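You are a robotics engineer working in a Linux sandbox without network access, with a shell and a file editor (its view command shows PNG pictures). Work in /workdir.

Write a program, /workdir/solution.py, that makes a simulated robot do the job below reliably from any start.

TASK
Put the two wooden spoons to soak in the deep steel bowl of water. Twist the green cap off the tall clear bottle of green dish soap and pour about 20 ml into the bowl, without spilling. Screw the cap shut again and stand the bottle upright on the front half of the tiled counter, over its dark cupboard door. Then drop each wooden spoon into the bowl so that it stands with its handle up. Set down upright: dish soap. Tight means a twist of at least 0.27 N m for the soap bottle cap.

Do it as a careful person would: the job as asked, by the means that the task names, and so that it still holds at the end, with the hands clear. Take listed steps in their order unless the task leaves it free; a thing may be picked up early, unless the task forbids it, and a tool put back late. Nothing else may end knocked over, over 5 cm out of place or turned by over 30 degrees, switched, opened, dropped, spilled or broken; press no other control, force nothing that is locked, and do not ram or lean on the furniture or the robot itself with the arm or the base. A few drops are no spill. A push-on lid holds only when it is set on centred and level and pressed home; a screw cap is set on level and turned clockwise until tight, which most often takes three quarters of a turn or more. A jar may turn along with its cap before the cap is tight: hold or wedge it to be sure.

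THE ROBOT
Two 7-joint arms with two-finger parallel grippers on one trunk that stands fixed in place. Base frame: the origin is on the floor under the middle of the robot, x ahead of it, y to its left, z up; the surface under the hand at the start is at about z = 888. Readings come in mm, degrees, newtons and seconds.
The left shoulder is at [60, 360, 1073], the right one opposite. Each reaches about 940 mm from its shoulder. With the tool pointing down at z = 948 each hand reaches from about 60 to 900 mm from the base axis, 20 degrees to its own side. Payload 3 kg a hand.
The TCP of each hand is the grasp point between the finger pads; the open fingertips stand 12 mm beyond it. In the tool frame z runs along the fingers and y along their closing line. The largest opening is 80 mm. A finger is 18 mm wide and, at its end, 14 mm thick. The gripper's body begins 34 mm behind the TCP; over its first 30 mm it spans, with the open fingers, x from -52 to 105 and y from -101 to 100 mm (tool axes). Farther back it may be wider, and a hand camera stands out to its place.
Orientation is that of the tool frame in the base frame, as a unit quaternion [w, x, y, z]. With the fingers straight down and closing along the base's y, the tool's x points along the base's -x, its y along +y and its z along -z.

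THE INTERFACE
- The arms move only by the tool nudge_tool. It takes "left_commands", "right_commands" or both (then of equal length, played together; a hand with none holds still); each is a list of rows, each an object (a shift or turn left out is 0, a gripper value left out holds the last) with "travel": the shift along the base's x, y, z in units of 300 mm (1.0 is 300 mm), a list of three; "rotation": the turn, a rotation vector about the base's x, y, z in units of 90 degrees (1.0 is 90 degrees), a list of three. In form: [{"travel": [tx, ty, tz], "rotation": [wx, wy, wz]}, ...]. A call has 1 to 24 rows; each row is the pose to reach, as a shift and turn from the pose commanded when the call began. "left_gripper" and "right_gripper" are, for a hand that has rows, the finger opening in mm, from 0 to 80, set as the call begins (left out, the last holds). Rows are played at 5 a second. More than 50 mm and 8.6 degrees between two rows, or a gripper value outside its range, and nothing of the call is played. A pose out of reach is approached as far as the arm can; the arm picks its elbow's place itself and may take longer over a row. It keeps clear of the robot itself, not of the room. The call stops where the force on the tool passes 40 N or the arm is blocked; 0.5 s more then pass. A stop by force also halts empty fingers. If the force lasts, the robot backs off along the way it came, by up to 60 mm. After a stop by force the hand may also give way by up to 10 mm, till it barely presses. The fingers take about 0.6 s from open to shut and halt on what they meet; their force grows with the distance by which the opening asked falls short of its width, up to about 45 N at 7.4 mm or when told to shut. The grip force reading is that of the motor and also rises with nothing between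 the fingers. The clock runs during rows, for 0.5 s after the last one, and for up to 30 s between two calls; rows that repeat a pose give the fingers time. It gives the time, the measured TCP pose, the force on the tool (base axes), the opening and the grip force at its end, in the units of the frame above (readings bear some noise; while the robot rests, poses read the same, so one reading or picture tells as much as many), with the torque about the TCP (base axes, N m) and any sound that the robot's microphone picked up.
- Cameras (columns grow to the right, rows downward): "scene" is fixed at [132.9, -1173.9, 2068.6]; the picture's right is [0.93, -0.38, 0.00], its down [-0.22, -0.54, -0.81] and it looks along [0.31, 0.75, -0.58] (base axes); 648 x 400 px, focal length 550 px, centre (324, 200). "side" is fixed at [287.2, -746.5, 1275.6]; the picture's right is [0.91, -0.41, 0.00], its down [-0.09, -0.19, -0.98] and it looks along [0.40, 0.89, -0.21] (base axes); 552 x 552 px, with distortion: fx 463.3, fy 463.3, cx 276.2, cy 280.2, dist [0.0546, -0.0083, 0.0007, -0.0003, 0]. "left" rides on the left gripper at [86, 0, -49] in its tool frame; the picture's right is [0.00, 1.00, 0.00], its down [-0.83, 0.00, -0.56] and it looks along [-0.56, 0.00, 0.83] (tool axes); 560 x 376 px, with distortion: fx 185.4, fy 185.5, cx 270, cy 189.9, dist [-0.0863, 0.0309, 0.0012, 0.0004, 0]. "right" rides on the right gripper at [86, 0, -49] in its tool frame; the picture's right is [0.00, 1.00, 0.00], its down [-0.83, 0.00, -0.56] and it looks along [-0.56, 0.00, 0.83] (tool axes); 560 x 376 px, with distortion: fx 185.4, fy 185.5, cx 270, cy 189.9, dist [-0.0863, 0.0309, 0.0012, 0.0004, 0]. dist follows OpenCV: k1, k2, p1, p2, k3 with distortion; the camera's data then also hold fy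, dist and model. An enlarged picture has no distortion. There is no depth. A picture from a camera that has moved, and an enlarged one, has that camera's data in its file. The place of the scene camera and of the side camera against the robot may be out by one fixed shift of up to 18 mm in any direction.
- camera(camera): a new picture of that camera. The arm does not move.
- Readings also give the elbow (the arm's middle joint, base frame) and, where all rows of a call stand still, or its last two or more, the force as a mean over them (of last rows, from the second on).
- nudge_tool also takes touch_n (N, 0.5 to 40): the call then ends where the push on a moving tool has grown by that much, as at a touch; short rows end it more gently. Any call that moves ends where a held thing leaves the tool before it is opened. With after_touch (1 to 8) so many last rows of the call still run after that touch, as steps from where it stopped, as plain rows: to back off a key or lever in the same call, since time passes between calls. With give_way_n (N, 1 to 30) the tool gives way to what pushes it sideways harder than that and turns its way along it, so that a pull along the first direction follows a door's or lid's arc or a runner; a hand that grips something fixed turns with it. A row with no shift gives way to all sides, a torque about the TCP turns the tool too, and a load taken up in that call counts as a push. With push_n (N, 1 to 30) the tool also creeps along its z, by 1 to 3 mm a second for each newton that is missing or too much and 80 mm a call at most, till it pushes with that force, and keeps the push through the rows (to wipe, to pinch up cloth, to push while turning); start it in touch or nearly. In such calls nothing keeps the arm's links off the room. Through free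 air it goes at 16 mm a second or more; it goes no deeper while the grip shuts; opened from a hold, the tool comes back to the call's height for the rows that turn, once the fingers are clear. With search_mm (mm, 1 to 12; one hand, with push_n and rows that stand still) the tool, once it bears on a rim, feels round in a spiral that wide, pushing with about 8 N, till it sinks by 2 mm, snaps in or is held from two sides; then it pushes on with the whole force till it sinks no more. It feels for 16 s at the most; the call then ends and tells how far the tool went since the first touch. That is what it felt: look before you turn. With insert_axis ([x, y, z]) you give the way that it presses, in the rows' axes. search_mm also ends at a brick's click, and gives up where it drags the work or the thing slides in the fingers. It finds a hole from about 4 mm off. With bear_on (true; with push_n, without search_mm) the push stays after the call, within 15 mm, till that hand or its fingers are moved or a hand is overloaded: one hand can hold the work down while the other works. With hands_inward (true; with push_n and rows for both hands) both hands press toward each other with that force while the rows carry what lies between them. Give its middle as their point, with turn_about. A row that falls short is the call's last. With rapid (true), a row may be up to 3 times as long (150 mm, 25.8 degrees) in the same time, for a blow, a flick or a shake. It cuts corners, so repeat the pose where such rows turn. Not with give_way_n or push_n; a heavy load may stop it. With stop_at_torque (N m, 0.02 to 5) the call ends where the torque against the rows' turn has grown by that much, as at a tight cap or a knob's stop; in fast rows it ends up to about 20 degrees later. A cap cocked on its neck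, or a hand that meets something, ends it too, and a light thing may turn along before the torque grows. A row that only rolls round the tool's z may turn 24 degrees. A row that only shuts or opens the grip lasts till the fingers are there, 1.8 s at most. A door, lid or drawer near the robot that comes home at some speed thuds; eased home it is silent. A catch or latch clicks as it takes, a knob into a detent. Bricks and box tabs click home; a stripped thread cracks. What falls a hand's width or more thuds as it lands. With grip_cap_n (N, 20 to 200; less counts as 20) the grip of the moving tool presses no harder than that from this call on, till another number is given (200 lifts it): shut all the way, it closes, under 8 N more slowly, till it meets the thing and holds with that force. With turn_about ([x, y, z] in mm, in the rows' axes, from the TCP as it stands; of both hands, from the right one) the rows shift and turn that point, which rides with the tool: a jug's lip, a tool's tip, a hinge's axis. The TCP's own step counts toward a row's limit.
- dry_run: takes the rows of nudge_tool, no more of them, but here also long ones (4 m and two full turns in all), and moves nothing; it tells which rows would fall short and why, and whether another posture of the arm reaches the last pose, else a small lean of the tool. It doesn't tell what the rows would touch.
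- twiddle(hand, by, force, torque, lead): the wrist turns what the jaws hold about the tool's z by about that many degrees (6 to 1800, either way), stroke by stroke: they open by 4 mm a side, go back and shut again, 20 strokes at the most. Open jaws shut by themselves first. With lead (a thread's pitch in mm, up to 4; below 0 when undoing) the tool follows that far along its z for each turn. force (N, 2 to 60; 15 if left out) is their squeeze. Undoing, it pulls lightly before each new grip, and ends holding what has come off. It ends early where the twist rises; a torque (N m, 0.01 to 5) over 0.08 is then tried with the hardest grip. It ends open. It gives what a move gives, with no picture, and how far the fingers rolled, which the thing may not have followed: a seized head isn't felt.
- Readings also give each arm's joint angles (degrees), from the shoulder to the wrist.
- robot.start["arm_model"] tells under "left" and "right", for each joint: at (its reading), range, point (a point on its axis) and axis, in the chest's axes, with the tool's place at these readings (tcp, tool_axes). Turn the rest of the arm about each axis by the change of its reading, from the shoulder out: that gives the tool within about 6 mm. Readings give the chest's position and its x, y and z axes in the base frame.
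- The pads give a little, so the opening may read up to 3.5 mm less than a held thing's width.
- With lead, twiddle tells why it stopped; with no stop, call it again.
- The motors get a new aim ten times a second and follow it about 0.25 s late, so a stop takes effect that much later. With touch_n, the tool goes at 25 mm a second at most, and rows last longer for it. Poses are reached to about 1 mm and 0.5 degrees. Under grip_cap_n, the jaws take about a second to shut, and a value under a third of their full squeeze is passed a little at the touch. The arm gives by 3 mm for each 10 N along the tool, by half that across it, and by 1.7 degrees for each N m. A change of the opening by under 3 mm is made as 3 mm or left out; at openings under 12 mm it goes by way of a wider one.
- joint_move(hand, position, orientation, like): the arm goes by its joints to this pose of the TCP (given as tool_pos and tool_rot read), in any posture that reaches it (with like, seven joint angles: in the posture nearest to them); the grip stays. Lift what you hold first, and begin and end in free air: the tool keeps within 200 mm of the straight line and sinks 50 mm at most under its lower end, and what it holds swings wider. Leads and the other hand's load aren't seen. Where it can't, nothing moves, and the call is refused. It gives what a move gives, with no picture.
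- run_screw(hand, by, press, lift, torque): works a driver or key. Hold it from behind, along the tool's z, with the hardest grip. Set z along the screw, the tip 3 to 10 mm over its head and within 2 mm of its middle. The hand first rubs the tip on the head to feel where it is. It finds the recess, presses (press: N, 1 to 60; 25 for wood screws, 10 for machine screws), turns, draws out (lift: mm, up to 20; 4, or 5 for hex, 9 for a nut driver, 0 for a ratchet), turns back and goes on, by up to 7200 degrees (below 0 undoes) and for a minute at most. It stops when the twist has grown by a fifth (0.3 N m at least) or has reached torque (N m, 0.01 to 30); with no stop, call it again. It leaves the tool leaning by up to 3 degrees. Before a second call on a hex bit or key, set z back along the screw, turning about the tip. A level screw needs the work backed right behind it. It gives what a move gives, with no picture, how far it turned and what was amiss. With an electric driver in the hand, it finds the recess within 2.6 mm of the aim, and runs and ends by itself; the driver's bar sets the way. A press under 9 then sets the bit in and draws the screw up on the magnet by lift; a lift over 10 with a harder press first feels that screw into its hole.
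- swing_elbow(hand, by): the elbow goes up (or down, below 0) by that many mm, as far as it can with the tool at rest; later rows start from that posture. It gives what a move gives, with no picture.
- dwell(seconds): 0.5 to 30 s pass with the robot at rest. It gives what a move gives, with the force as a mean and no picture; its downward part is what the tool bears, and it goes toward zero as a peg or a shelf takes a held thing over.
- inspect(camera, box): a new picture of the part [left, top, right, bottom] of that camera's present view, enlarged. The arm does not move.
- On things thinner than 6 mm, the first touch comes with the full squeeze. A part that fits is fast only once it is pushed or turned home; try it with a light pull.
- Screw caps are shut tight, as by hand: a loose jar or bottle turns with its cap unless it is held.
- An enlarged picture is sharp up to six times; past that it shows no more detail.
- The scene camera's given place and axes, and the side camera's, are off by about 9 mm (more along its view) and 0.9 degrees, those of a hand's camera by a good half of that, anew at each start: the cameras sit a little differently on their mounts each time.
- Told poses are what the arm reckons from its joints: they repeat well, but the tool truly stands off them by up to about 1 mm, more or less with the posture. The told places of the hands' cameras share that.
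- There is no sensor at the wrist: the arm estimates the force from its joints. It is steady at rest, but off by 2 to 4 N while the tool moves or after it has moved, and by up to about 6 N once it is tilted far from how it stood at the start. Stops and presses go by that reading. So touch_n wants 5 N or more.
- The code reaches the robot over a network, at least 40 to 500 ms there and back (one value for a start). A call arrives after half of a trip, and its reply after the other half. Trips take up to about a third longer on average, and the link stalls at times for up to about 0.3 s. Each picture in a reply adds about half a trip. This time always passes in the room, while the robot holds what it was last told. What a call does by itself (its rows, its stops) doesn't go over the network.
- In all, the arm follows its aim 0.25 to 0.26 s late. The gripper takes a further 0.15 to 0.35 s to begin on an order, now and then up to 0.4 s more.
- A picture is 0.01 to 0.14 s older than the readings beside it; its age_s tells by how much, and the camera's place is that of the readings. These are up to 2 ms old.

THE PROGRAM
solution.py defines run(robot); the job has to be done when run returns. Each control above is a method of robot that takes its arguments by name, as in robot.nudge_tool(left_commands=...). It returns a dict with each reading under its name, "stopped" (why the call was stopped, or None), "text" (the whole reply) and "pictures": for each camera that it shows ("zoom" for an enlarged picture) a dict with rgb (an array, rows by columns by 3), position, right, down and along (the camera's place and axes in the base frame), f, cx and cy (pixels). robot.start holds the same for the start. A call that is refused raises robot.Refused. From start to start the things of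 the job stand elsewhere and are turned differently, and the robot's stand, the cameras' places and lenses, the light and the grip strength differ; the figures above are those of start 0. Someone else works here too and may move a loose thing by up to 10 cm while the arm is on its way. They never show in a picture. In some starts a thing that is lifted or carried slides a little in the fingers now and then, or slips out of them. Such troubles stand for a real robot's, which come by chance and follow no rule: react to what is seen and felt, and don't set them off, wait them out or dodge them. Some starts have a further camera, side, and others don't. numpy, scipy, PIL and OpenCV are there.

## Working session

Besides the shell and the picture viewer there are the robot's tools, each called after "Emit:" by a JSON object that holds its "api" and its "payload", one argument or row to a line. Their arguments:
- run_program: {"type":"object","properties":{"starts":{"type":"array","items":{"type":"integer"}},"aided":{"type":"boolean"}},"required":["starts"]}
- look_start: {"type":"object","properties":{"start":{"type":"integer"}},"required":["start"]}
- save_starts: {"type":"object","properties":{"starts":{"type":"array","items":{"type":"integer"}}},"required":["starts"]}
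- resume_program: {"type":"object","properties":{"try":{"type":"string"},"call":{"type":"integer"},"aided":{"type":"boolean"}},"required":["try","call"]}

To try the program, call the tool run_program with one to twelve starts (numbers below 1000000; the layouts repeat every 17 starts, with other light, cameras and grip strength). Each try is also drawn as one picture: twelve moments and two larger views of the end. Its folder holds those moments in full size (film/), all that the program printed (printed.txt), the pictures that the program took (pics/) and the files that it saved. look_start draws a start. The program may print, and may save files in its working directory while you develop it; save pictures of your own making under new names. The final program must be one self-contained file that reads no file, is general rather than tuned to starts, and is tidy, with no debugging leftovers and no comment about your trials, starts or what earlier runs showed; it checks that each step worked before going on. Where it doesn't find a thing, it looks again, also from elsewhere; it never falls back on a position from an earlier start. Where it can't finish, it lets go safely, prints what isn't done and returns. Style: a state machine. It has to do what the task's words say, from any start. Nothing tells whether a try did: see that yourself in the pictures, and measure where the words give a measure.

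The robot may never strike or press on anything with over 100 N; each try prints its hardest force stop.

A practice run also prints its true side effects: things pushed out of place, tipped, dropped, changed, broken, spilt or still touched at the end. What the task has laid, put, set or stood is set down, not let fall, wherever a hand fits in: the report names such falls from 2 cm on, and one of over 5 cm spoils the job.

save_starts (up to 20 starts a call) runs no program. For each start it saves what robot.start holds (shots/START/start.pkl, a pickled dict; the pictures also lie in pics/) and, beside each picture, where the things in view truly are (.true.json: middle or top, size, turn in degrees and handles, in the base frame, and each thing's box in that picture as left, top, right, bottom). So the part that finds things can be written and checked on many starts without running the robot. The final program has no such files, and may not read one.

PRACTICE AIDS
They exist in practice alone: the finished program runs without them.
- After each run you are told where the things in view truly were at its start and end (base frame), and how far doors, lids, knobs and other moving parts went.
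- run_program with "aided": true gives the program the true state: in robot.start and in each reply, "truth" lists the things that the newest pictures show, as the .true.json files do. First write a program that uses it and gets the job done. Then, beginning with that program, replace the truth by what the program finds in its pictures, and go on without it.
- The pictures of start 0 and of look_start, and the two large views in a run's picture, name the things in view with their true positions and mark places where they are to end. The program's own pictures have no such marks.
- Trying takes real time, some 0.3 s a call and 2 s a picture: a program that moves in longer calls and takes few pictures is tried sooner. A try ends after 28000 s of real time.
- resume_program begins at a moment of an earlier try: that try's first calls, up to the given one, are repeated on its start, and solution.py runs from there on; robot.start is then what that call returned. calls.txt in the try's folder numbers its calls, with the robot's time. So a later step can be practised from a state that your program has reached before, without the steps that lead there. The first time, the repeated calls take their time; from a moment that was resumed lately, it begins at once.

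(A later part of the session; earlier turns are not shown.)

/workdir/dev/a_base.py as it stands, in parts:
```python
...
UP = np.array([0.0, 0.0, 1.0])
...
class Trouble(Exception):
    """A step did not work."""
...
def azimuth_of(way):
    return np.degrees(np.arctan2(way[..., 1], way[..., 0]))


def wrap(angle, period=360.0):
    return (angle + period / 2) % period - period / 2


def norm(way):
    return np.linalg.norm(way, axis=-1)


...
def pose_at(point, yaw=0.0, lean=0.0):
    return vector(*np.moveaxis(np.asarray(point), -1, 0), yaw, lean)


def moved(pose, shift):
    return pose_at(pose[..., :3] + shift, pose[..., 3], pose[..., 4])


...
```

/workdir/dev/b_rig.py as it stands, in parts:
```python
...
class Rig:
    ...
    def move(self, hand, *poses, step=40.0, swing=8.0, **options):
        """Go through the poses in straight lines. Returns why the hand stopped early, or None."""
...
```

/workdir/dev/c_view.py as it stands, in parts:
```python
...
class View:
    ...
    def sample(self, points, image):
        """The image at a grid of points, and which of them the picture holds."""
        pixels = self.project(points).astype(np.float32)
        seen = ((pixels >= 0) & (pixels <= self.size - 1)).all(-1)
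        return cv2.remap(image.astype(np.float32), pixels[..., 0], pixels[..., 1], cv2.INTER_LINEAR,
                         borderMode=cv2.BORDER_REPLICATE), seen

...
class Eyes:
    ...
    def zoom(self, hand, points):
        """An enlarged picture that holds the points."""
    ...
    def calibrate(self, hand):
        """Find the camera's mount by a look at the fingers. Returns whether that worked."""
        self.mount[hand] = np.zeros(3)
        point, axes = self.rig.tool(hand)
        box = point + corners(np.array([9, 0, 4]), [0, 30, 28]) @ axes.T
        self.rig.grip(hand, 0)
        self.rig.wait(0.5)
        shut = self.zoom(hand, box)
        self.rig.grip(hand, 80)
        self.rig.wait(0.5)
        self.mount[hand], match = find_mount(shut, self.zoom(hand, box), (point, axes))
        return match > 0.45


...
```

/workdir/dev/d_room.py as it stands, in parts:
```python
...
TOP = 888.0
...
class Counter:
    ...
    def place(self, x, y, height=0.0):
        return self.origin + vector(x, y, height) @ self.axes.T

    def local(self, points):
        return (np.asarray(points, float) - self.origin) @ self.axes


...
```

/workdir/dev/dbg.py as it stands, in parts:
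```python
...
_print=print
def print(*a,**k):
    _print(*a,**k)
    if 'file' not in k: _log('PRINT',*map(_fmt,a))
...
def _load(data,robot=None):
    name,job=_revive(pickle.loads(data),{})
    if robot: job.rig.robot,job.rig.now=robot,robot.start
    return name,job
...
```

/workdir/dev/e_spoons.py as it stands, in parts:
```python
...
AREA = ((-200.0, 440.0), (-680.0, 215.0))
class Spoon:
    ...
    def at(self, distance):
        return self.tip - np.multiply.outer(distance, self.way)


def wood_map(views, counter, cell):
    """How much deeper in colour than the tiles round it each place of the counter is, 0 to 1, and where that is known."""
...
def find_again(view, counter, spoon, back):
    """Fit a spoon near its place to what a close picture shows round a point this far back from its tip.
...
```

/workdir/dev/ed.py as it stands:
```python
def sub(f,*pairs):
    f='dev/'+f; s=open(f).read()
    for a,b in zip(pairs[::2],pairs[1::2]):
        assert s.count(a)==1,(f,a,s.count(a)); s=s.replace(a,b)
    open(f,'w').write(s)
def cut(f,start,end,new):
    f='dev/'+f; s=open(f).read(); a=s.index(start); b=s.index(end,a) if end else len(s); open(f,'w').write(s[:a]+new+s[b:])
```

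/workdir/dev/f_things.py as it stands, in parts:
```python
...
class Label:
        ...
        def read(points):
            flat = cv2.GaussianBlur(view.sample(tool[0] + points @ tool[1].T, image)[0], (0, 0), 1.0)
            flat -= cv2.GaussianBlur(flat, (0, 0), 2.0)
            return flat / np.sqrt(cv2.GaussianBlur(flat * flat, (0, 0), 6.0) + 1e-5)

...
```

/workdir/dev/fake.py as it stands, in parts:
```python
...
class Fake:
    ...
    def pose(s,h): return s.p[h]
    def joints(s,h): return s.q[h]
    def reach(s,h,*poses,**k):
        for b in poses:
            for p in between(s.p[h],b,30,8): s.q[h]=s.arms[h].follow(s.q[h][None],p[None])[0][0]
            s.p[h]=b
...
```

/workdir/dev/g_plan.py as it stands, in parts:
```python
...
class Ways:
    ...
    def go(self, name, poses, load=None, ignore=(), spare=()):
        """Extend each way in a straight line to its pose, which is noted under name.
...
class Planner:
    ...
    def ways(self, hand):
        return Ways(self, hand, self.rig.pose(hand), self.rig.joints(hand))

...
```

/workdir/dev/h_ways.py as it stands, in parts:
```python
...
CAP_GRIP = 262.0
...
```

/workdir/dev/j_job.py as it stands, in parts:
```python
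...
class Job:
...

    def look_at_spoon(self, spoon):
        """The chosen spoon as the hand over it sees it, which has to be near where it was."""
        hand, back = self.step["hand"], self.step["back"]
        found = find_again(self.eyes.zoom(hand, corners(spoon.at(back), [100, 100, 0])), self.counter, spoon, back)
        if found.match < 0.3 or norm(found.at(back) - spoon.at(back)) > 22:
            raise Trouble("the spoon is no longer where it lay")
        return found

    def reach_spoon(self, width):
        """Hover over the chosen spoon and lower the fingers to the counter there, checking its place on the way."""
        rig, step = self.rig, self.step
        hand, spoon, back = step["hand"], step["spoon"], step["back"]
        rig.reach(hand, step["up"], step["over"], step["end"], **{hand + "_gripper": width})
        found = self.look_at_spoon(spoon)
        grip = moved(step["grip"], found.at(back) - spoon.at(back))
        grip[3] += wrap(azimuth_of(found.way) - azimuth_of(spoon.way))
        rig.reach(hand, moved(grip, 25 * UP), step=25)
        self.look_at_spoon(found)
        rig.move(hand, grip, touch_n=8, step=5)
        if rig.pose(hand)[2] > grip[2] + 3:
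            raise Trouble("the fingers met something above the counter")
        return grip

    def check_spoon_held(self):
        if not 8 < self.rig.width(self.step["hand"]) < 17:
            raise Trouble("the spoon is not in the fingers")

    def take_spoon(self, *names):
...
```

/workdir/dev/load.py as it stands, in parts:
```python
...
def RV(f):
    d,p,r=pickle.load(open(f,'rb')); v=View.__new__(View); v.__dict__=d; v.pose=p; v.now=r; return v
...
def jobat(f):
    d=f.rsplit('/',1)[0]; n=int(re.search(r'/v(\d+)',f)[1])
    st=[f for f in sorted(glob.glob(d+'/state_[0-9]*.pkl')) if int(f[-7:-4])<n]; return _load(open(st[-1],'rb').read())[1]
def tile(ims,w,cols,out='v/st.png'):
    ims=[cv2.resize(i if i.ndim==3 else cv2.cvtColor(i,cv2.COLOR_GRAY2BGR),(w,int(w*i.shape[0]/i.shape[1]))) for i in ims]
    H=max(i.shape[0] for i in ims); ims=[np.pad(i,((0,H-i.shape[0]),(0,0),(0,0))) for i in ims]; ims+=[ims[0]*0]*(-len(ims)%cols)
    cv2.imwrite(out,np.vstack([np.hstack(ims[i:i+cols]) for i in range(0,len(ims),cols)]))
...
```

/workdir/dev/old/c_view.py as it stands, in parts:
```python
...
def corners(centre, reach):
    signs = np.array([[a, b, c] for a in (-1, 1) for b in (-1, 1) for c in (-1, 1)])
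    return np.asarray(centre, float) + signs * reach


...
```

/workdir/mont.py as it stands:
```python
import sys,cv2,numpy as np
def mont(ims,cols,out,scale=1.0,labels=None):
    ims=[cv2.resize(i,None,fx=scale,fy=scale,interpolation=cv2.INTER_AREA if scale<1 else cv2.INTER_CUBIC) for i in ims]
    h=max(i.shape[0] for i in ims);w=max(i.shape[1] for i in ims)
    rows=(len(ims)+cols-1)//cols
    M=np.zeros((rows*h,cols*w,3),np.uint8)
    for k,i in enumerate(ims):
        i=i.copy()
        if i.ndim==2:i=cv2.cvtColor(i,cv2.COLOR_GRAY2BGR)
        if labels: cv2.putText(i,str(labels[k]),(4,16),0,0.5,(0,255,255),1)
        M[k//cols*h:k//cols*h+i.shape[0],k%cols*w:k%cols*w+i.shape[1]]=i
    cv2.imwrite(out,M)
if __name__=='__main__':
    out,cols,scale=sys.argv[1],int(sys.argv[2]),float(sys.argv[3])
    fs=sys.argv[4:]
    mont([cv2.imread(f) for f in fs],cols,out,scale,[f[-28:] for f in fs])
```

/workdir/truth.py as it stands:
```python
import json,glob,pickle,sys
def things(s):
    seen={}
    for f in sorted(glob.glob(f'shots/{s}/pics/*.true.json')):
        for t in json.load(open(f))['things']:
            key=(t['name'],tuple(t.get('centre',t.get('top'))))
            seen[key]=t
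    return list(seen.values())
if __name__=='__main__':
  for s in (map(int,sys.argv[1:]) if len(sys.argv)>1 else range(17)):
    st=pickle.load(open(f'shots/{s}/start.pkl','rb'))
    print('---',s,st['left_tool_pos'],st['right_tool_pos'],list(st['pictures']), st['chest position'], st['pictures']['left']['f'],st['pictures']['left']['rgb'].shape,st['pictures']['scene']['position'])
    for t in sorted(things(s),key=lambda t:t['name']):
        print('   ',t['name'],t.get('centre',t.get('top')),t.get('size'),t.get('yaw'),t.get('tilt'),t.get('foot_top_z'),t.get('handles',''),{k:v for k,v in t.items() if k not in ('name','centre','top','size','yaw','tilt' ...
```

```bash
cd /workdir && cat > dev/t12.py <<'EOF'
exec(open('dev/load.py').read())
ims=[]
for f in sys.argv[1:]:
    f=glob.glob('runs/'+f+'*_spoon.pkl')[0]
    v=RV(f); j=jobat(f); s=j.step; sp=s['spoon']
    wood,known=wood_map([v],j.counter,1.25)
    a,c=np.meshgrid(np.arange(-40,360,.8),np.arange(-70,70,.8))
    P=sp.tip-a[...,None]*sp.way+c[...,None]*np.cross(UP,sp.way)
    rgb,seen=v.sample(P,v.rgb); rgb=(rgb*seen[...,None])[...,::-1].astype(np.uint8).copy()
    cells=((j.counter.local(P)[...,:2]-np.array(AREA)[:,0])/1.25).transpose(2,0,1)
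    w,k=(ndimage.map_coordinates(m,cells,order=1) for m in (wood,known))
    near=norm(P-sp.at(s['back']))<115
    m=np.dstack([k*90*near,w*255,w*255*near]).astype(np.uint8)
    ims+=[rgb,m]
tile(ims,600,2)
EOF
ls runs/032_start1025/*spoon.pkl runs/032_start1026/*spoon.pkl runs/032_start1029/*spoon.pkl | tr '\n' ' '; python3 dev/t12.py 032_start1025/v120 032_start1025/v122 032_start1026/v185 032_start1029/v143
```

```text
runs/032_start1025/v120_r_look_at_spoon.pkl runs/032_start1025/v122_r_look_at_spoon.pkl runs/032_start1025/v137_r_look_at_spoon.pkl runs/032_start1025/v139_r_look_at_spoon.pkl runs/032_start1025/v155_r_look_at_spoon.pkl runs/032_start1025/v157_r_look_at_spoon.pkl runs/032_start1025/v173_r_look_at_spoon.pkl runs/032_start1025/v175_r_look_at_spoon.pkl runs/032_start1026/v122_r_look_at_spoon.pkl runs/032_start1026/v124_r_look_at_spoon.pkl runs/032_start1026/v147_r_look_at_spoon.pkl runs/032_start1026/v149_r_look_at_spoon.pkl runs/032_start1026/v165_r_look_at_spoon.pkl runs/032_start1026/v167_r_look_at_spoon.pkl runs/032_start1026/v183_r_look_at_spoon.pkl runs/032_start1026/v185_r_look_at_spoon.pkl runs/032_start1026/v200_l_look_at_spoon.pkl runs/032_start1026/v202_l_look_at_spoon.pkl runs/032_start1026/v223_r_look_at_spoon.pkl runs/032_start1026/v225_r_look_at_spoon.pkl runs/032_start1029/v141_r_look_at_spoon.pkl runs/032_start1029/v143_r_look_at_spoon.pkl runs/032_start1029/v158_r_look_at_spoon.pkl runs/032_start1029/v160_r_look_at_spoon.pkl runs/032_start1029/v184_l_look_at_spoon.pkl runs/032_start1029/v186_l_look_at_spoon.pkl runs/032_start1029/v208_r_look_at_spoon.pkl runs/032_start1029/v210_r_look_at_spoon.pkl 
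```

View /workdir/v/st.png

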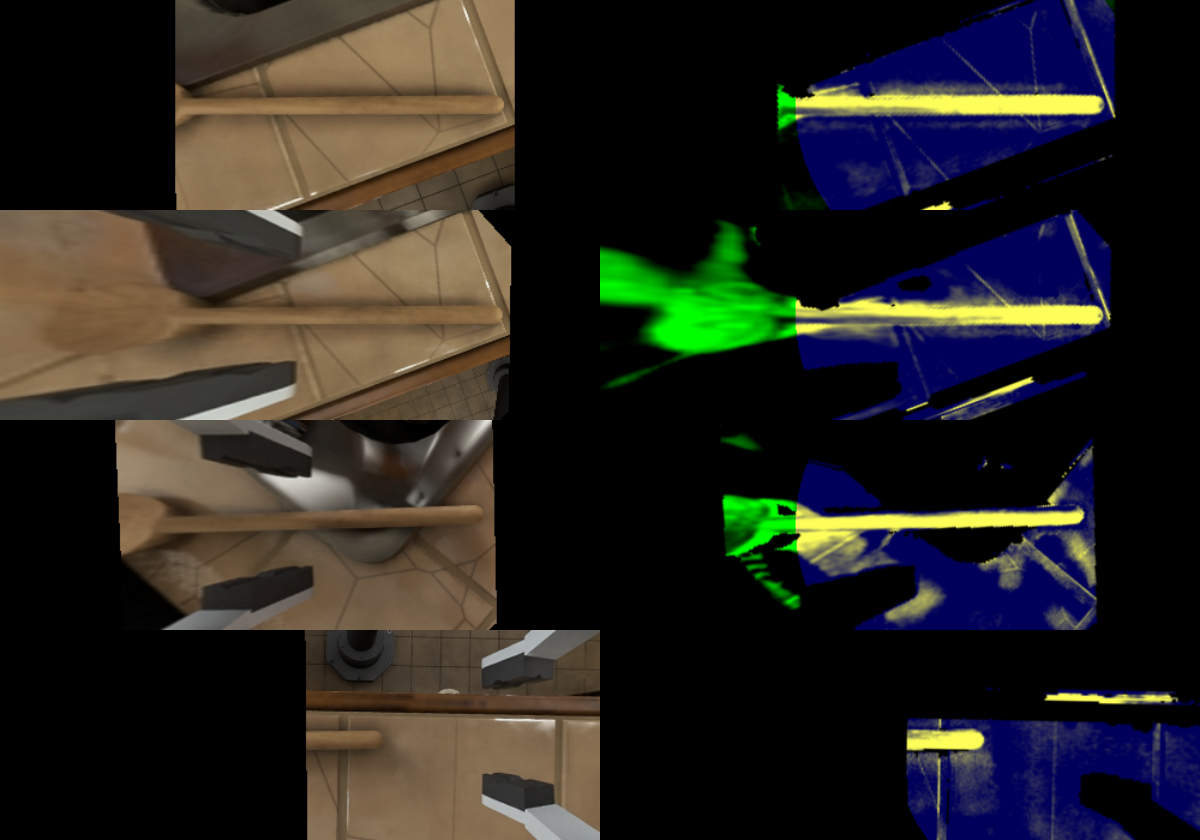

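```bash
cd /workdir && python3 - <<'EOF'
exec(open('dev/ed.py').read())
cut('j_job.py','    def look_at_spoon(self, spoon):','    def check_spoon_held','''    def look_at_spoon(self, spoon):
        """The chosen spoon as the hand over it sees it, or None if it is not near this place."""
        hand, back = self.step["hand"], self.step["back"]
        found = find_again(self.eyes.zoom(hand, corners(spoon.at(back), [115, 115, 0])), self.counter, spoon, back)
        return found if found.match > 0.3 and norm(found.at(back) - spoon.at(back)) < 22 else None

    def reach_spoon(self, width):
        """Hover over the chosen spoon and lower the fingers to the counter there, checking its place on the way."""
        rig, step = self.rig, self.step
        hand, spoon, back = step["hand"], step["spoon"], step["back"]
        rig.reach(hand, step["up"], step["over"], step["end"], **{hand + "_gripper": width})
        for _ in range(2):    # shadows can mislead a close look, so the look from above has the last word
            rig.reach(hand, step["end"], step=25)
            found = self.look_at_spoon(spoon)
            if not found:
                raise Trouble("the spoon is no longer where it lay")
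            grip = moved(step["grip"], found.at(back) - spoon.at(back))
            grip[3] += wrap(azimuth_of(found.way) - azimuth_of(spoon.way))
            rig.reach(hand, moved(grip, 25 * UP), step=25)
            if self.look_at_spoon(found):
                break
        rig.move(hand, grip, touch_n=8, step=5)
        if rig.pose(hand)[2] > grip[2] + 3:
            raise Trouble("the fingers met something above the counter")
        return grip

''')
sub('j_job.py','''        rig.reach(hand, step["up"], step["over"], step["end"], **{hand + "_gripper": width})
        for _ in range(2):    # shadows can mislead a close look, so the look from above has the last word
            rig.reach(hand, step["end"], step=25)
''','''        for way in ((step["up"], step["over"]), ()):    # shadows can mislead the close look: then it starts again from above
            rig.reach(hand, *way, step["end"], **{hand + "_gripper": width})
''')
sub('c_view.py','return match > 0.45','return match > 0.55')
EOF
sed -n '/def look_at_spoon/,/def check_spoon_held/p' dev/j_job.py
cat > /tmp/t.py <<'EOF'
exec(open('dev/load.py').read())
import glob
f=sorted(glob.glob('runs/032_start1024/state_025.pkl'))[0]
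name,j=_load(open(f,'rb').read())
_print(name,j.work,j.foot,j.rig.pose('left'),j.rig.joints('left'))
for x in (735,746,752,762,775):
  for yaw in (-45,0,-90):
    for h,lean in ((75,0),(55,0),(40,0),(0,0),(75,10),(75,20)):
        w=j.planner.ways('left'); w.go('a',pose_at([x,265,TOP+CAP_GRIP+h],yaw,lean),ignore=('bottle',))
        _print(x,yaw,h,lean,'merit %.2f'%w['merit'][0] if len(w) else 'NO', w['joints'][0] if len(w) else '',end=' | ')
    _print()
EOF
python3 /tmp/t.py | cut -c1-420; cat dev/fake.py | head -40; python3 - <<'EOF'
import json,glob
for f in sorted(glob.glob('/workdir/shots/*/'),key=lambda s:int(s.split('/')[-2])):
    n=int(f.split('/')[-2])
    if n>16: continue
    for g in glob.glob(f+'pics/*scene*.true.json')+glob.glob(f+'*scene*.true.json'):
        T=json.load(open(g)); T=T if isinstance(T,list) else T.get('things',T)
        print(n,[(t['centre'],t.get('yaw')) for t in T if t['name']=='soap bottle cap'])
EOF
```

```text
    def look_at_spoon(self, spoon):
        """The chosen spoon as the hand over it sees it, or None if it is not near this place."""
        hand, back = self.step["hand"], self.step["back"]
        found = find_again(self.eyes.zoom(hand, corners(spoon.at(back), [115, 115, 0])), self.counter, spoon, back)
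        return found if found.match > 0.3 and norm(found.at(back) - spoon.at(back)) < 22 else None

    def reach_spoon(self, width):
        """Hover over the chosen spoon and lower the fingers to the counter there, checking its place on the way."""
        rig, step = self.rig, self.step
        hand, spoon, back = step["hand"], step["spoon"], step["back"]
        for way in ((step["up"], step["over"]), ()):    # shadows can mislead the close look: then it starts again from above
            rig.reach(hand, *way, step["end"], **{hand + "_gripper": width})
            found = self.look_at_spoon(spoon)
            if not found:
                raise Trouble("the spoon is no longer where it lay")
            grip = moved(step["grip"], found.at(back) - spoon.at(back))
            grip[3] += wrap(azimuth_of(found.way) - azimuth_of(spoon.way))
            rig.reach(hand, moved(grip, 25 * UP), step=25)
            if self.look_at_spoon(found):
                break
        rig.move(hand, grip, touch_n=8, step=5)
        if rig.pose(hand)[2] > grip[2] + 3:
            raise Trouble("the fingers met something above the counter")
        return grip

    def check_spoon_held(self):
survey (array([656.2, 302.6, 888. ]), np.int64(70)) [762.5 265.  888. ] [ 667.3  162.6 1238.4    0.     0.1] [12.  16.6  7.5 72.  -2.2 91.5 19.2]
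735 -45 75 0 merit 0.97 [  2.4  27.6   8.8  57.5  -4.1  95.2 -35.2] | 735 -45 55 0 merit 1.00 [  2.   25.9   8.7  63.1  -3.8  91.2 -35.2] | 735 -45 40 0 merit 1.00 [  1.9  25.    8.6  66.7  -3.7  88.5 -35.2] | 735 -45 0 0 merit 1.00 [  1.6  23.7   8.5  74.6  -3.5  81.9 -35.1] | 735 -45 75 10 merit 1.00 [ -0.4  19.    8.6  72.9   3.3  80.4 -37.8] | 735 -45 75 20 merit 1.00 [ -2.   12.9   7.9  84.3  11.7  67.7 -42.5] |
735 0 75 0 merit 0.98 [ 5.4 27.4  4.1 57.5 -1.9 95.1  8.9] | 735 0 55 0 merit 1.00 [ 5.2 25.7  4.1 63.2 -1.8 91.1  8.9] | 735 0 40 0 merit 1.00 [ 5.1 24.9  4.  66.8 -1.7 88.4  8.9] | 735 0 0 0 merit 1.00 [ 5.  23.6  4.  74.6 -1.6 81.9  8.9] | 735 0 75 10 merit 1.00 [ 5.4 17.1  3.8 75.8 -2.7 77.2  9.3] | 735 0 75 20 merit 1.00 [ 5.6 10.1  3.4 89.1 -4.1 61.1 10.3] | 
735 -90 75 0 merit 0.97 [ -0.8  27.9  13.8  57.4  -6.4  95.3 -79.1] | 735 -90 55 0 merit 1.00 [ -1.3  26.2  13.7  63.1  -6.   91.3 -79.1] | 735 -90 40 0 merit 1.00 [ -1.5  25.3  13.5  66.7  -5.7  88.6 -79.1] | 735 -90 0 0 merit 1.00 [ -2.   24.   13.2  74.5  -5.4  82.  -79.1] | 735 -90 75 10 merit 1.00 [ -4.2  26.1  13.7  61.    3.9  92.1 -81.8] | 735 -90 75 20 merit 1.00 [ -7.   24.7  12.9  64.6  14.6  89.6 -85.1] |
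746 -45 75 0 merit 0.66 [  2.7  31.5   9.   51.2  -4.7  97.6 -35.2] | 746 -45 55 0 merit 0.99 [  2.3  29.2   8.9  57.9  -4.3  93.1 -35.2] | 746 -45 40 0 merit 1.00 [  2.   28.1   8.8  61.9  -4.1  90.2 -35.2] | 746 -45 0 0 merit 1.00 [  1.6  26.4   8.7  70.5  -3.9  83.4 -35.1] | 746 -45 75 10 merit 1.00 [ -0.4  21.7   8.9  68.9   2.8  81.7 -37.6] | 746 -45 75 20 merit 1.00 [ -2.3  15.2   8.4  81.1  11.1  68.6 -42.2] |
746 0 75 0 merit 0.66 [ 5.5 31.3  4.1 51.3 -2.2 97.5  8.8] | 746 0 55 0 merit 1.00 [ 5.3 29.1  4.1 57.9 -2.  93.1  8.8] | 746 0 40 0 merit 1.00 [ 5.2 27.9  4.1 62.  -1.9 90.1  8.8] | 746 0 0 0 merit 1.00 [ 5.  26.2  4.  70.5 -1.8 83.3  8.8] | 746 0 75 10 merit 1.00 [ 5.3 19.7  3.8 72.1 -2.9 78.4  9.2] | 746 0 75 20 merit 1.00 [ 5.6 12.3  3.4 86.1 -4.2 61.9 10.1] | 
746 -90 75 0 merit 0.66 [ -0.2  31.8  14.   51.1  -7.4  97.7 -79.2] | 746 -90 55 0 merit 0.99 [ -0.9  29.6  13.9  57.8  -6.8  93.3 -79.1] | 746 -90 40 0 merit 1.00 [ -1.3  28.4  13.8  61.9  -6.5  90.4 -79.1] | 746 -90 0 0 merit 1.00 [ -1.9  26.7  13.6  70.4  -6.1  83.5 -79. ] | 746 -90 75 10 merit 0.87 [ -3.9  29.7  14.2  55.4   2.9  94.1 -81.3] | 746 -90 75 20 merit 1.00 [ -7.   28.   13.8  59.6  13.5  91.2 -84.4] |
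752 -45 75 0 merit 0.45 [  3.   34.1   9.   47.   -5.1  99.3 -35.3] | 752 -45 55 0 merit 0.83 [  2.5  31.3   8.9  54.6  -4.6  94.4 -35.2] | 752 -45 40 0 merit 1.00 [  2.1  29.9   8.9  59.   -4.4  91.3 -35.2] | 752 -45 0 0 merit 1.00 [  1.7  28.    8.7  68.1  -4.1  84.2 -35.2] | 752 -45 75 10 merit 1.00 [ -0.4  23.3   9.1  66.5   2.5  82.5 -37.5] | 752 -45 75 20 merit 1.00 [ -2.5  16.5   8.7  79.3  10.8  69.1 -42. ] |
752 0 75 0 merit 0.45 [ 5.6 33.9  4.1 47.  -2.3 99.2  8.7] | 752 0 55 0 merit 0.83 [ 5.4 31.1  4.1 54.7 -2.1 94.3  8.7] | 752 0 40 0 merit 1.00 [ 5.2 29.8  4.1 59.1 -2.  91.2  8.7] | 752 0 0 0 merit 1.00 [ 5.  27.8  4.  68.2 -1.9 84.1  8.7] | 752 0 75 10 merit 1.00 [ 5.3 21.1  3.8 69.9 -3.  79.1  9.1] | 752 0 75 20 merit 1.00 [ 5.5 13.5  3.4 84.4 -4.3 62.4 10. ] | 
752 -90 75 0 merit 0.44 [  0.4  34.4  14.1  46.9  -8.   99.4 -79.2] | 752 -90 55 0 merit 0.83 [ -0.6  31.6  14.   54.5  -7.3  94.6 -79.1] | 752 -90 40 0 merit 1.00 [ -1.   30.3  14.   59.   -7.   91.5 -79.1] | 752 -90 0 0 merit 1.00 [ -1.8  28.3  13.7  68.1  -6.5  84.4 -79. ] | 752 -90 75 10 merit 0.69 [ -3.6  31.9  14.5  51.9   2.3  95.5 -81.1] | 752 -90 75 20 merit 0.93 [ -6.9  30.   14.2  56.5  12.9  92.2 -83.9] |
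762 -45 75 0 NO  | 762 -45 55 0 merit 0.50 [  2.9  35.3   9.   48.1  -5.2  97.  -35.4] | 762 -45 40 0 merit 0.78 [  2.5  33.4   9.   53.5  -5.   93.4 -35.3] | 762 -45 0 0 merit 1.00 [  1.8  30.7   8.9  63.8  -4.5  85.8 -35.2] | 762 -45 75 10 merit 1.00 [ -0.4  26.1   9.4  62.2   1.9  84.  -37.3] | 762 -45 75 20 merit 1.00 [ -2.7  18.8   9.2  76.   10.2  70.  -41.6] | 
762 0 75 0 NO  | 762 0 55 0 merit 0.51 [ 5.5 35.1  4.1 48.1 -2.4 96.9  8.6] | 762 0 40 0 merit 0.78 [ 5.3 33.2  4.1 53.6 -2.2 93.3  8.6] | 762 0 0 0 merit 1.00 [ 5.1 30.5  4.  63.8 -2.  85.7  8.7] | 762 0 75 10 merit 1.00 [ 5.3 23.7  3.9 66.  -3.1 80.4  9. ] | 762 0 75 20 merit 1.00 [ 5.5 15.6  3.4 81.5 -4.3 63.2  9.9] | 
762 -90 75 0 NO  | 762 -90 55 0 merit 0.50 [  0.2  35.6  14.1  48.   -8.2  97.2 -79.3] | 762 -90 40 0 merit 0.77 [ -0.5  33.7  14.1  53.4  -7.8  93.6 -79.1] | 762 -90 0 0 merit 1.00 [ -1.5  31.1  14.   63.7  -7.2  86.  -79. ] | 762 -90 75 10 merit 0.32 [ -2.8  36.4  14.8  44.4   1.1  98.4 -80.7] | 762 -90 75 20 merit 0.63 [ -6.5  33.8  14.9  50.6  11.7  94.4 -83.1] | 
775 -45 75 0 NO  | 775 -45 55 0 NO  | 775 -45 40 0 merit 0.29 [  3.2  39.1   9.   43.9  -5.7  97.3 -35.5] | 775 -45 0 0 merit 0.97 [  2.2  34.7   9.   57.3  -5.1  88.3 -35.3] | 775 -45 75 10 merit 0.89 [ -0.2  30.2   9.7  55.7   1.1  86.4 -37.1] | 775 -45 75 20 merit 1.00 [ -2.9  21.9   9.7  71.5   9.4  71.4 -41.1] | 
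775 0 75 0 NO  | 775 0 55 0 NO  | 775 0 40 0 merit 0.30 [ 5.6 38.9  4.1 44.  -2.6 97.2  8.4] | 775 0 0 0 merit 0.97 [ 5.1 34.5  4.  57.4 -2.3 88.2  8.5] | 775 0 75 10 merit 1.00 [ 5.4 27.4  3.9 60.2 -3.3 82.5  8.8] | 775 0 75 20 merit 1.00 [ 5.4 18.4  3.5 77.4 -4.4 64.4  9.7] | 
775 -90 75 0 NO  | 775 -90 55 0 NO  | 775 -90 40 0 merit 0.29 [  0.8  39.5  14.1  43.7  -9.   97.5 -79.4] | 775 -90 0 0 merit 0.96 [ -0.9  35.1  14.2  57.2  -8.1  88.5 -79. ] | 775 -90 75 10 NO  | 775 -90 75 20 merit 0.07 [ -5.4  40.4  15.7  39.5   9.9  98.7 -81.8] | 
exec(open('dev/load.py').read())
class Fake:
    def __init__(s,st):
        s.arms={h:Arm(st,h) for h in HANDS}; s.q={h:np.array(st[h+'_joint angles']) for h in HANDS}
        r=Rig.__new__(Rig); r.now=st; r.yaw=dict.fromkeys(HANDS,0.); s.p={h:r.pose(h) for h in HANDS}
    def pose(s,h): return s.p[h]
    def joints(s,h): return s.q[h]
    def reach(s,h,*poses,**k):
        for b in poses:
            for p in between(s.p[h],b,30,8): s.q[h]=s.arms[h].follow(s.q[h][None],p[None])[0][0]
            s.p[h]=b
def scene(n):
    st=pickle.load(open(f'shots/{n}/start.pkl','rb')); A=things(n); T={t['name']:t for t in A}; G=np.array(T['tiled counter'].get('centre',T['tiled counter'].get('top')))
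    C=Counter(G[0],G[1],0); rig=Fake(st); P=Planner(rig,st,C); bowl=Bowl(C.place(106,-379,23),(8.3,-1))
    spoons=[Spoon(at_height(np.array(t['centre']),894)+heading(t['yaw'])*149.5,heading(t['yaw'])) for t in A if t['name']=='wooden spoon']
    P.put('bowl',(bowl.centre+15*UP,100,103))
    rig.reach('right',pose_at(C.place(-60,-400,345))); rig.reach('left',pose_at(C.place(-60,-90,350)))
    return C,rig,P,bowl,spoons,at_height(np.array(T['dish soap bottle']['centre']),TOP)
def why(P,h,q,load=NO_LOAD):
    c,r=P.arms[h].balls(q[None],load); l=P.counter.local(c)[0]; out=[]
    for n,pr in [*P.things.items(),('top',WORKTOP)]:
        for k,p in enumerate(pr):
            d=prism_distance(l,p[None])-r[0]; out.append((round(float(d.min())),n,k,int(d.argmin())))
    return sorted(out)[:3],'slack %.0f'%P.arms[h].slack(q)
0 [([631.0, 208.0, 1148.0], 1.0)]
1 [([571.0, 267.0, 1148.0], 27.0)]
2 [([662.0, 156.0, 1148.0], -174.0)]
3 [([681.0, 251.0, 1148.0], 175.0)]
4 [([746.0, 265.0, 1148.0], -15.0)]
5 [([690.0, 204.0, 1148.0], 145.0)]
6 [([430.0, 162.0, 1148.0], 61.0)]
7 [([642.0, 167.0, 1148.0], 137.0)]
8 [([644.0, 173.0, 1148.0], 131.0)]
9 [([634.0, 206.0, 1148.0], -97.0)]
10 [([652.0, 267.0, 1148.0], 147.0)]
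11 [([735.0, 234.0, 1148.0], 57.0)]
12 [([713.0, 252.0, 1148.0], -54.0)]
13 [([577.0, 227.0, 1148.0], 41.0)]
14 [([733.0, 171.0, 1148.0], -101.0)]
15 [([684.0, 277.0, 1148.0], 141.0)]
16 [([595.0, 233.0, 1148.0], -15.0)]
```

```bash
cd /workdir && grep -v "^   truth\|^[0-9]* v[0-9]" runs/032_start1025/log.txt | awk '/===== choose_spoon 116/{f=1} f' | grep -v "find_\(foot\|bowl\|stand\|again\)" | grep "nudge r\|swing\|PRINT\|=====\|plan_" | sed 's/F \[[^]]*\]//' | tr -s ' ' | cut -c1-200 | head -90
```

```text
===== choose_spoon 116
118 t215 nudge r [ 329.5 -450.2 1300.1 -0.3 -0.1] w 79.8 q [4, -47, -12, 124, -9, 102, -6] 
 plan_spoons state=soak_spoon hand=right spoon=Spoon[599.2 -63.1 894. ] az 69 p -0 m 0.83 merit=0.38 back=205 flip=1 rake=12 side=45 gap=50 13.9s
===== soak_spoon 118
119 t232 nudge r {'right_gripper': 45.0} [ 580.1 -114.7 1013.2 69.6 11.9] w 44.7 q [31, 5, -8, 124, 13, 44, -55] 
121 t234 nudge r [ 581.2 -113.2 927.5 68.6 12. ] w 44.7 q [30, 13, -6, 127, 18, 33, -59] 
PRINT soak spoon: the spoon is no longer where it lay
===== free_hands 122
123 t236 nudge r {'right_gripper': 80.0} [ 581.3 -113.1 927.7 68.6 12. ] w 79.8 q [30, 13, -6, 127, 18, 33, -59] 
124 t238 nudge r [ 574.9 -130.5 1016.4 68.7 11.9] w 79.8 q [30, 3, -7, 126, 13, 43, -55] 
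===== survey 124
125 t241 nudge r [ 617.5 -198.4 1237.9 -0.2 -0.1] w 79.8 q [25, 4, -9, 89, 1, 87, 16] 
===== choose_spoon 133
134 t252 nudge r [ 329.9 -449.6 1299.8 -0.1 0.2] w 79.8 q [19, -50, -19, 124, -15, 104, 3] 
 plan_spoons state=soak_spoon hand=right spoon=Spoon[599.4 -62.8 894. ] az 69 p -0 m 0.82 merit=0.38 back=205 flip=1 rake=12 side=45 gap=50 12.8s
===== soak_spoon 135
136 t272 nudge r {'right_gripper': 45.0} [ 579.7 -114.2 1012.9 69.6 11.6] w 44.7 q [51, 5, -28, 124, 16, 45, -57] 
138 t274 nudge r [ 580.8 -115.9 928.5 69. 12.4] w 44.7 q [51, 14, -27, 127, 27, 34, -66] 
PRINT soak spoon: the spoon is no longer where it lay
===== free_hands 139
140 t276 nudge r {'right_gripper': 80.0} [ 580.8 -115.9 928.7 69. 12.4] w 79.8 q [51, 14, -27, 127, 27, 34, -66] 
141 t278 nudge r [ 573.1 -133.6 1016.2 68.8 12.4] w 79.8 q [52, 2, -30, 127, 15, 43, -57] 
===== survey 141
142 t281 nudge r [ 617.2 -197.4 1238. -0.2 -0.1] w 79.8 q [45, 5, -31, 89, 3, 87, 15] 
143 t282 swing r {'by': 300} [ 617.3 -197.5 1237.9 -0.2 -0.1] w 79.8 q [45, 5, -31, 89, 3, 87, 15] 
===== choose_spoon 151
152 t293 nudge r [ 329.6 -450.2 1300.1 -0.2 -0.1] w 79.8 q [36, -55, -26, 123, -22, 108, 13] 
 plan_spoons state=soak_spoon hand=right spoon=Spoon[599. -62.9 894. ] az 69 p -0 m 0.83 merit=0.39 back=205 flip=1 rake=12 side=45 gap=50 13.3s
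===== soak_spoon 153
154 t311 nudge r {'right_gripper': 45.0} [ 579.6 -115.1 1013.1 69.5 12.1] w 44.7 q [86, 10, -64, 124, 26, 46, -63] 
156 t313 nudge r [ 581. -114.1 928. 68.7 12. ] w 44.7 q [77, 22, -54, 125, 42, 40, -75] 
PRINT soak spoon: the spoon is no longer where it lay
===== free_hands 157
158 t315 nudge r {'right_gripper': 80.0} [ 581. -114. 928.1 68.7 12. ] w 79.8 q [77, 22, -54, 125, 42, 40, -75] 
159 t317 nudge r [ 575.6 -131.9 1016.3 68.8 12. ] w 79.8 q [89, 7, -68, 126, 21, 45, -61] 
===== survey 159
160 t320 nudge r [ 616.7 -198.1 1238.2 -0.5 -0.1] w 79.8 q [82, 11, -73, 89, 11, 88, 9] 
161 t321 swing r {'by': 300} [ 616.7 -198.1 1238.1 -0.3 -0.1] w 79.8 q [82, 11, -73, 89, 11, 88, 9] 
===== choose_spoon 169
170 t333 nudge r [ 330.1 -449.1 1299.9 0.2 0.2] w 79.8 q [55, -64, -30, 121, -30, 116, 26] 
 plan_spoons state=soak_spoon hand=right spoon=Spoon[599.1 -63. 894. ] az 69 p -0 m 0.84 merit=0.35 back=250 flip=1 rake=0 side=45 gap=20 11.7s
===== soak_spoon 171
172 t350 nudge r {'right_gripper': 45.0} [ 563.7 -157.3 1011.3 69. 0. ] w 44.7 q [122, -45, -88, 120, -48, 70, -14] 
174 t352 nudge r [ 564.6 -156.9 927.2 69. -0.1] w 44.7 q [128, -47, -100, 124, -56, 61, -11] 
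176 t355 nudge r {'touch_n': 8} [ 566.1 -156.6 901.2 68.7 -0.1] w 44.7 q [130, -49, -103, 123, -58, 60, -9] 
177 t356 nudge r {'right_gripper': 0.0} [ 566.1 -156.6 901.2 68.7 -0.1] w 11.2 q [130, -49, -103, 123, -58, 60, -9] 
178 t358 nudge r [ 564.2 -157.5 961.6 68.7 0.2] w 11.2 q [125, -46, -95, 123, -53, 64, -12] 
179 t363 nudge r [ 733.6 -125.5 1156.8 156.5 -37.9] w 11.2 q [145, -44, -96, 93, -81, 76, -98] 
180 t366 nudge r [ 855.2 -104.4 1206.8 218.6 -63.9] w 11.2 q [146, -74, -88, 76, -83, 32, -171] 
181 t373 nudge r {'touch_n': 8} [ 854.2 -103.1 1039.4 218.6 -64.2] w 11.2 q [146, -83, -100, 80, -97, 18, -162] 
182 t376 nudge r {'touch_n': 5} [ 854.6 -103.7 1009.1 218.7 -64.6] w 11.4 q [146, -85, -102, 79, -100, 15, -161] 
183 t377 nudge r {'right_gripper': 17.4} [ 854.6 -103.8 1009.1 219.2 -64.4] w 17.4 q [146, -85, -102, 79, -98, 16, -163] 
184 t379 nudge r {'right_gripper': 50.0} [ 854.6 -103.7 1009.1 219.2 -64.4] w 50.2 q [146, -85, -102, 79, -98, 16, -163] 
185 t380 nudge r [ 806.1 -144. 1039.4 219.1 -64.7] w 50.2 q [134, -79, -101, 94, -103, 15, -154] 
===== survey 185
186 t385 nudge r [ 595.8 -176.8 1162.9 82.8 -24.2] w 50.2 q [142, -46, -86, 89, -58, 115, -32] 
187 t389 nudge r [ 616.5 -198.5 1238.3 0.5 -0.2] w 50.2 q [126, -35, -84, 87, -35, 97, 39] 
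188 t391 swing r {'by': 300} [ 616.5 -197.8 1237.8 0.5 -0.2] w 50.2 q [141, -8, -121, 89, -6, 88, 20] 
===== choose_spoon 196
PRINT choose spoon: no free way for the right hand
===== survey 197
198 t405 nudge r [ 617. -142.8 1223.1 -0.1 -0. ] w 50.2 q [140, -18, -107, 87, -17, 88, 32] 
199 t406 swing r {'by': 300} [ 616.9 -142.5 1223. -0.1 -0. ] w 50.2 q [146, -14, -117, 87, -12, 87, 29] 
===== choose_spoon 207
PRINT choose spoon: no free way for the right hand
===== survey 208
209 t419 nudge r [ 581.9 -242.5 1263.2 0.1 -0. ] w 50.2 q [127, 8, -119, 94, 7, 90, 7] 
210 t420 swing r {'by': 300} [ 582. -242.6 1263.2 0.1 -0.1] w 50.2 q [127, 8, -119, 94, 7, 90, 7] 
===== choose_spoon 218
PRINT choose spoon: no free way for the right hand
===== survey 219
220 t433 nudge r [ 562.6 -173. 1237.8 -0.1 0.1] w 50.2 q [130, 11, -116, 99, 10, 86, 13] 
221 t434 swing r {'by': 300} [ 562.6 -173.2 1237.8 -0.1 0.1] w 50.2 q [130, 11, -116, 99, 10, 86, 13] 
===== choose_spoon 229
PRINT choose spoon: no free way for the right hand
===== survey 230
231 t446 nudge r [ 617.1 -198.3 1237.7 -0.1 0.1] w 50.2 q [132, -10, -110, 89, -9, 88, 23] 
232 t446 swing r {'by': 300} [ 617. -198.2 1237.8 -0.1 0.1] w 50.2 q [132, -10, -110, 89, -9, 87, 23] 
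===== choose_spoon 240
PRINT choose spoon: no free way for the right hand
===== survey 240
241 t457 nudge r [ 617.4 -142.5 1222.7 0.2 -0.3] w 50.2 q [140, -20, -106, 86, -19, 89, 34] 
242 t458 swing r {'by': 300} [ 617.5 -143. 1222.7 0.2 -0.2] w 50.2 q [144, -16, -113, 86, -15, 88, 31] 
===== choose_spoon 250
PRINT choose spoon: no free way for the right hand
===== survey 250
251 t466 nudge r [ 582. -243. 1263.6 -0.3 -0.1] w 50.2 q [124, 9, -117, 94, 8, 90, 7] 
252 t467 swing r {'by': 300} [ 582. -242.9 1263.5 -0.3 -0.1] w 50.2 q [124, 9, -117, 94, 8, 90, 7] 
===== choose_spoon 260
PRINT choose spoon: no free way for the right hand
```

```bash
cd /workdir && for d in runs/032* runs/030*; do echo -n "$d: "; grep -h "swing" $d/log.txt | wc -l; done | tr '\n' ' '; echo; python3 - <<'EOF'
import re,glob
for d in sorted(glob.glob('/workdir/runs/032*')):
    out=[]
    for l in open(d+'/log.txt'):
        m=re.match(r"\d+ t\d+ nudge (\w) .*?\[ *([-\d.]+) +([-\d.]+) +([-\d.]+) +([-\d.]+) +([-\d.]+) *\] F.* q \[(.*?)\]",l)
        if m and abs(float(m[4])-1300)<2 and abs(abs(float(m[3]))-425)<30: 
            q=eval(m[7]); out.append(m[1]+str(q[:3]).replace(' ',''))
    print(d[-4:],*out)
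EOF
```

```text
runs/032_start1020: 2 runs/032_start1021: 0 runs/032_start1022: 1 runs/032_start1023: 2 runs/032_start1024: 0 runs/032_start1025: 9 runs/032_start1026: 1 runs/032_start1027: 2 runs/032_start1028: 3 runs/032_start1029: 0 runs/032_start1030: 2 runs/032_start1031: 0 runs/030_start10: 0 runs/030_start11: 1 runs/030_start12: 2 runs/030_start15: 4 runs/030_start16: 1 runs/030_start5: 3 runs/030_start6: 2 runs/030_start7: 0 
1020 r(2,-46,-11) l(3,-48,-6) r(-4,-46,-8) l(2,-47,-6) r(-4,-46,-8) l(57,-62,-28) l(58,-62,-28) r(-11,-45,-4)
1021 r(5,-47,-12) l(3,-48,-6) l(4,-48,-6) r(24,-51,-21) l(-3,-47,-3) r(24,-51,-22) l(-3,-47,-3) r(16,-49,-18)
1022 r(-6,-46,-6) l(-5,-47,-2) r(3,-46,-12) l(-6,-47,-2) r(3,-46,-12) l(28,-52,-18) l(38,-54,-22) r(3,-47,-11) r(8,-48,-14) l(39,-54,-23)
1023 l(2,-47,-6) r(1,-47,-10) r(-10,-46,-4) l(1,-48,-5) r(-10,-46,-5) l(46,-57,-25) l(47,-57,-25) r(28,-53,-23)
1024 l(3,-47,-6) r(1,-46,-10)
1025 l(2,-48,-6) r(4,-47,-12) r(19,-50,-19) l(1,-47,-5) r(36,-55,-26) l(1,-47,-5) r(55,-64,-30) l(0,-47,-4) l(-1,-47,-4) l(-1,-47,-4) l(-2,-47,-4) l(-2,-47,-4) l(0,-47,-4)
1026 l(14,-53,-11) r(0,-50,-10) l(15,-53,-11) r(-6,-50,-7) l(14,-53,-11) r(-1,-50,-9) r(8,-52,-14) l(15,-53,-11) l(14,-53,-11) r(9,-52,-14) l(57,-65,-25) r(9,-52,-14) r(13,-52,-16) l(57,-65,-25)
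1027 l(5,-48,-7) r(3,-47,-11) r(19,-50,-19) l(5,-48,-7) r(44,-59,-28) l(4,-48,-6) r(41,-57,-27) l(4,-48,-6)
1028 r(-2,-46,-9) l(-2,-47,-3) l(38,-54,-22) r(-3,-46,-8) l(38,-54,-22) r(-30,-46,6) l(39,-54,-23) r(-127,63,150) l(40,-55,-23) r(-50,-48,17)
1029 l(-6,-47,-1) r(2,-46,-11) l(-5,-47,-2) r(11,-48,-15) r(28,-52,-23) l(-7,-47,-1) l(20,-50,-15) r(29,-53,-23) l(20,-50,-15) r(26,-52,-22)
1030 l(2,-47,-5) r(3,-47,-12) r(13,-48,-16) l(1,-47,-5) l(1,-47,-5) r(22,-51,-21) r(41,-58,-28) l(0,-47,-4) l(-5,-47,-2) r(42,-58,-28) l(-4,-47,-2) r(31,-54,-24)
1031 l(-14,-47,3) r(5,-47,-13)
```

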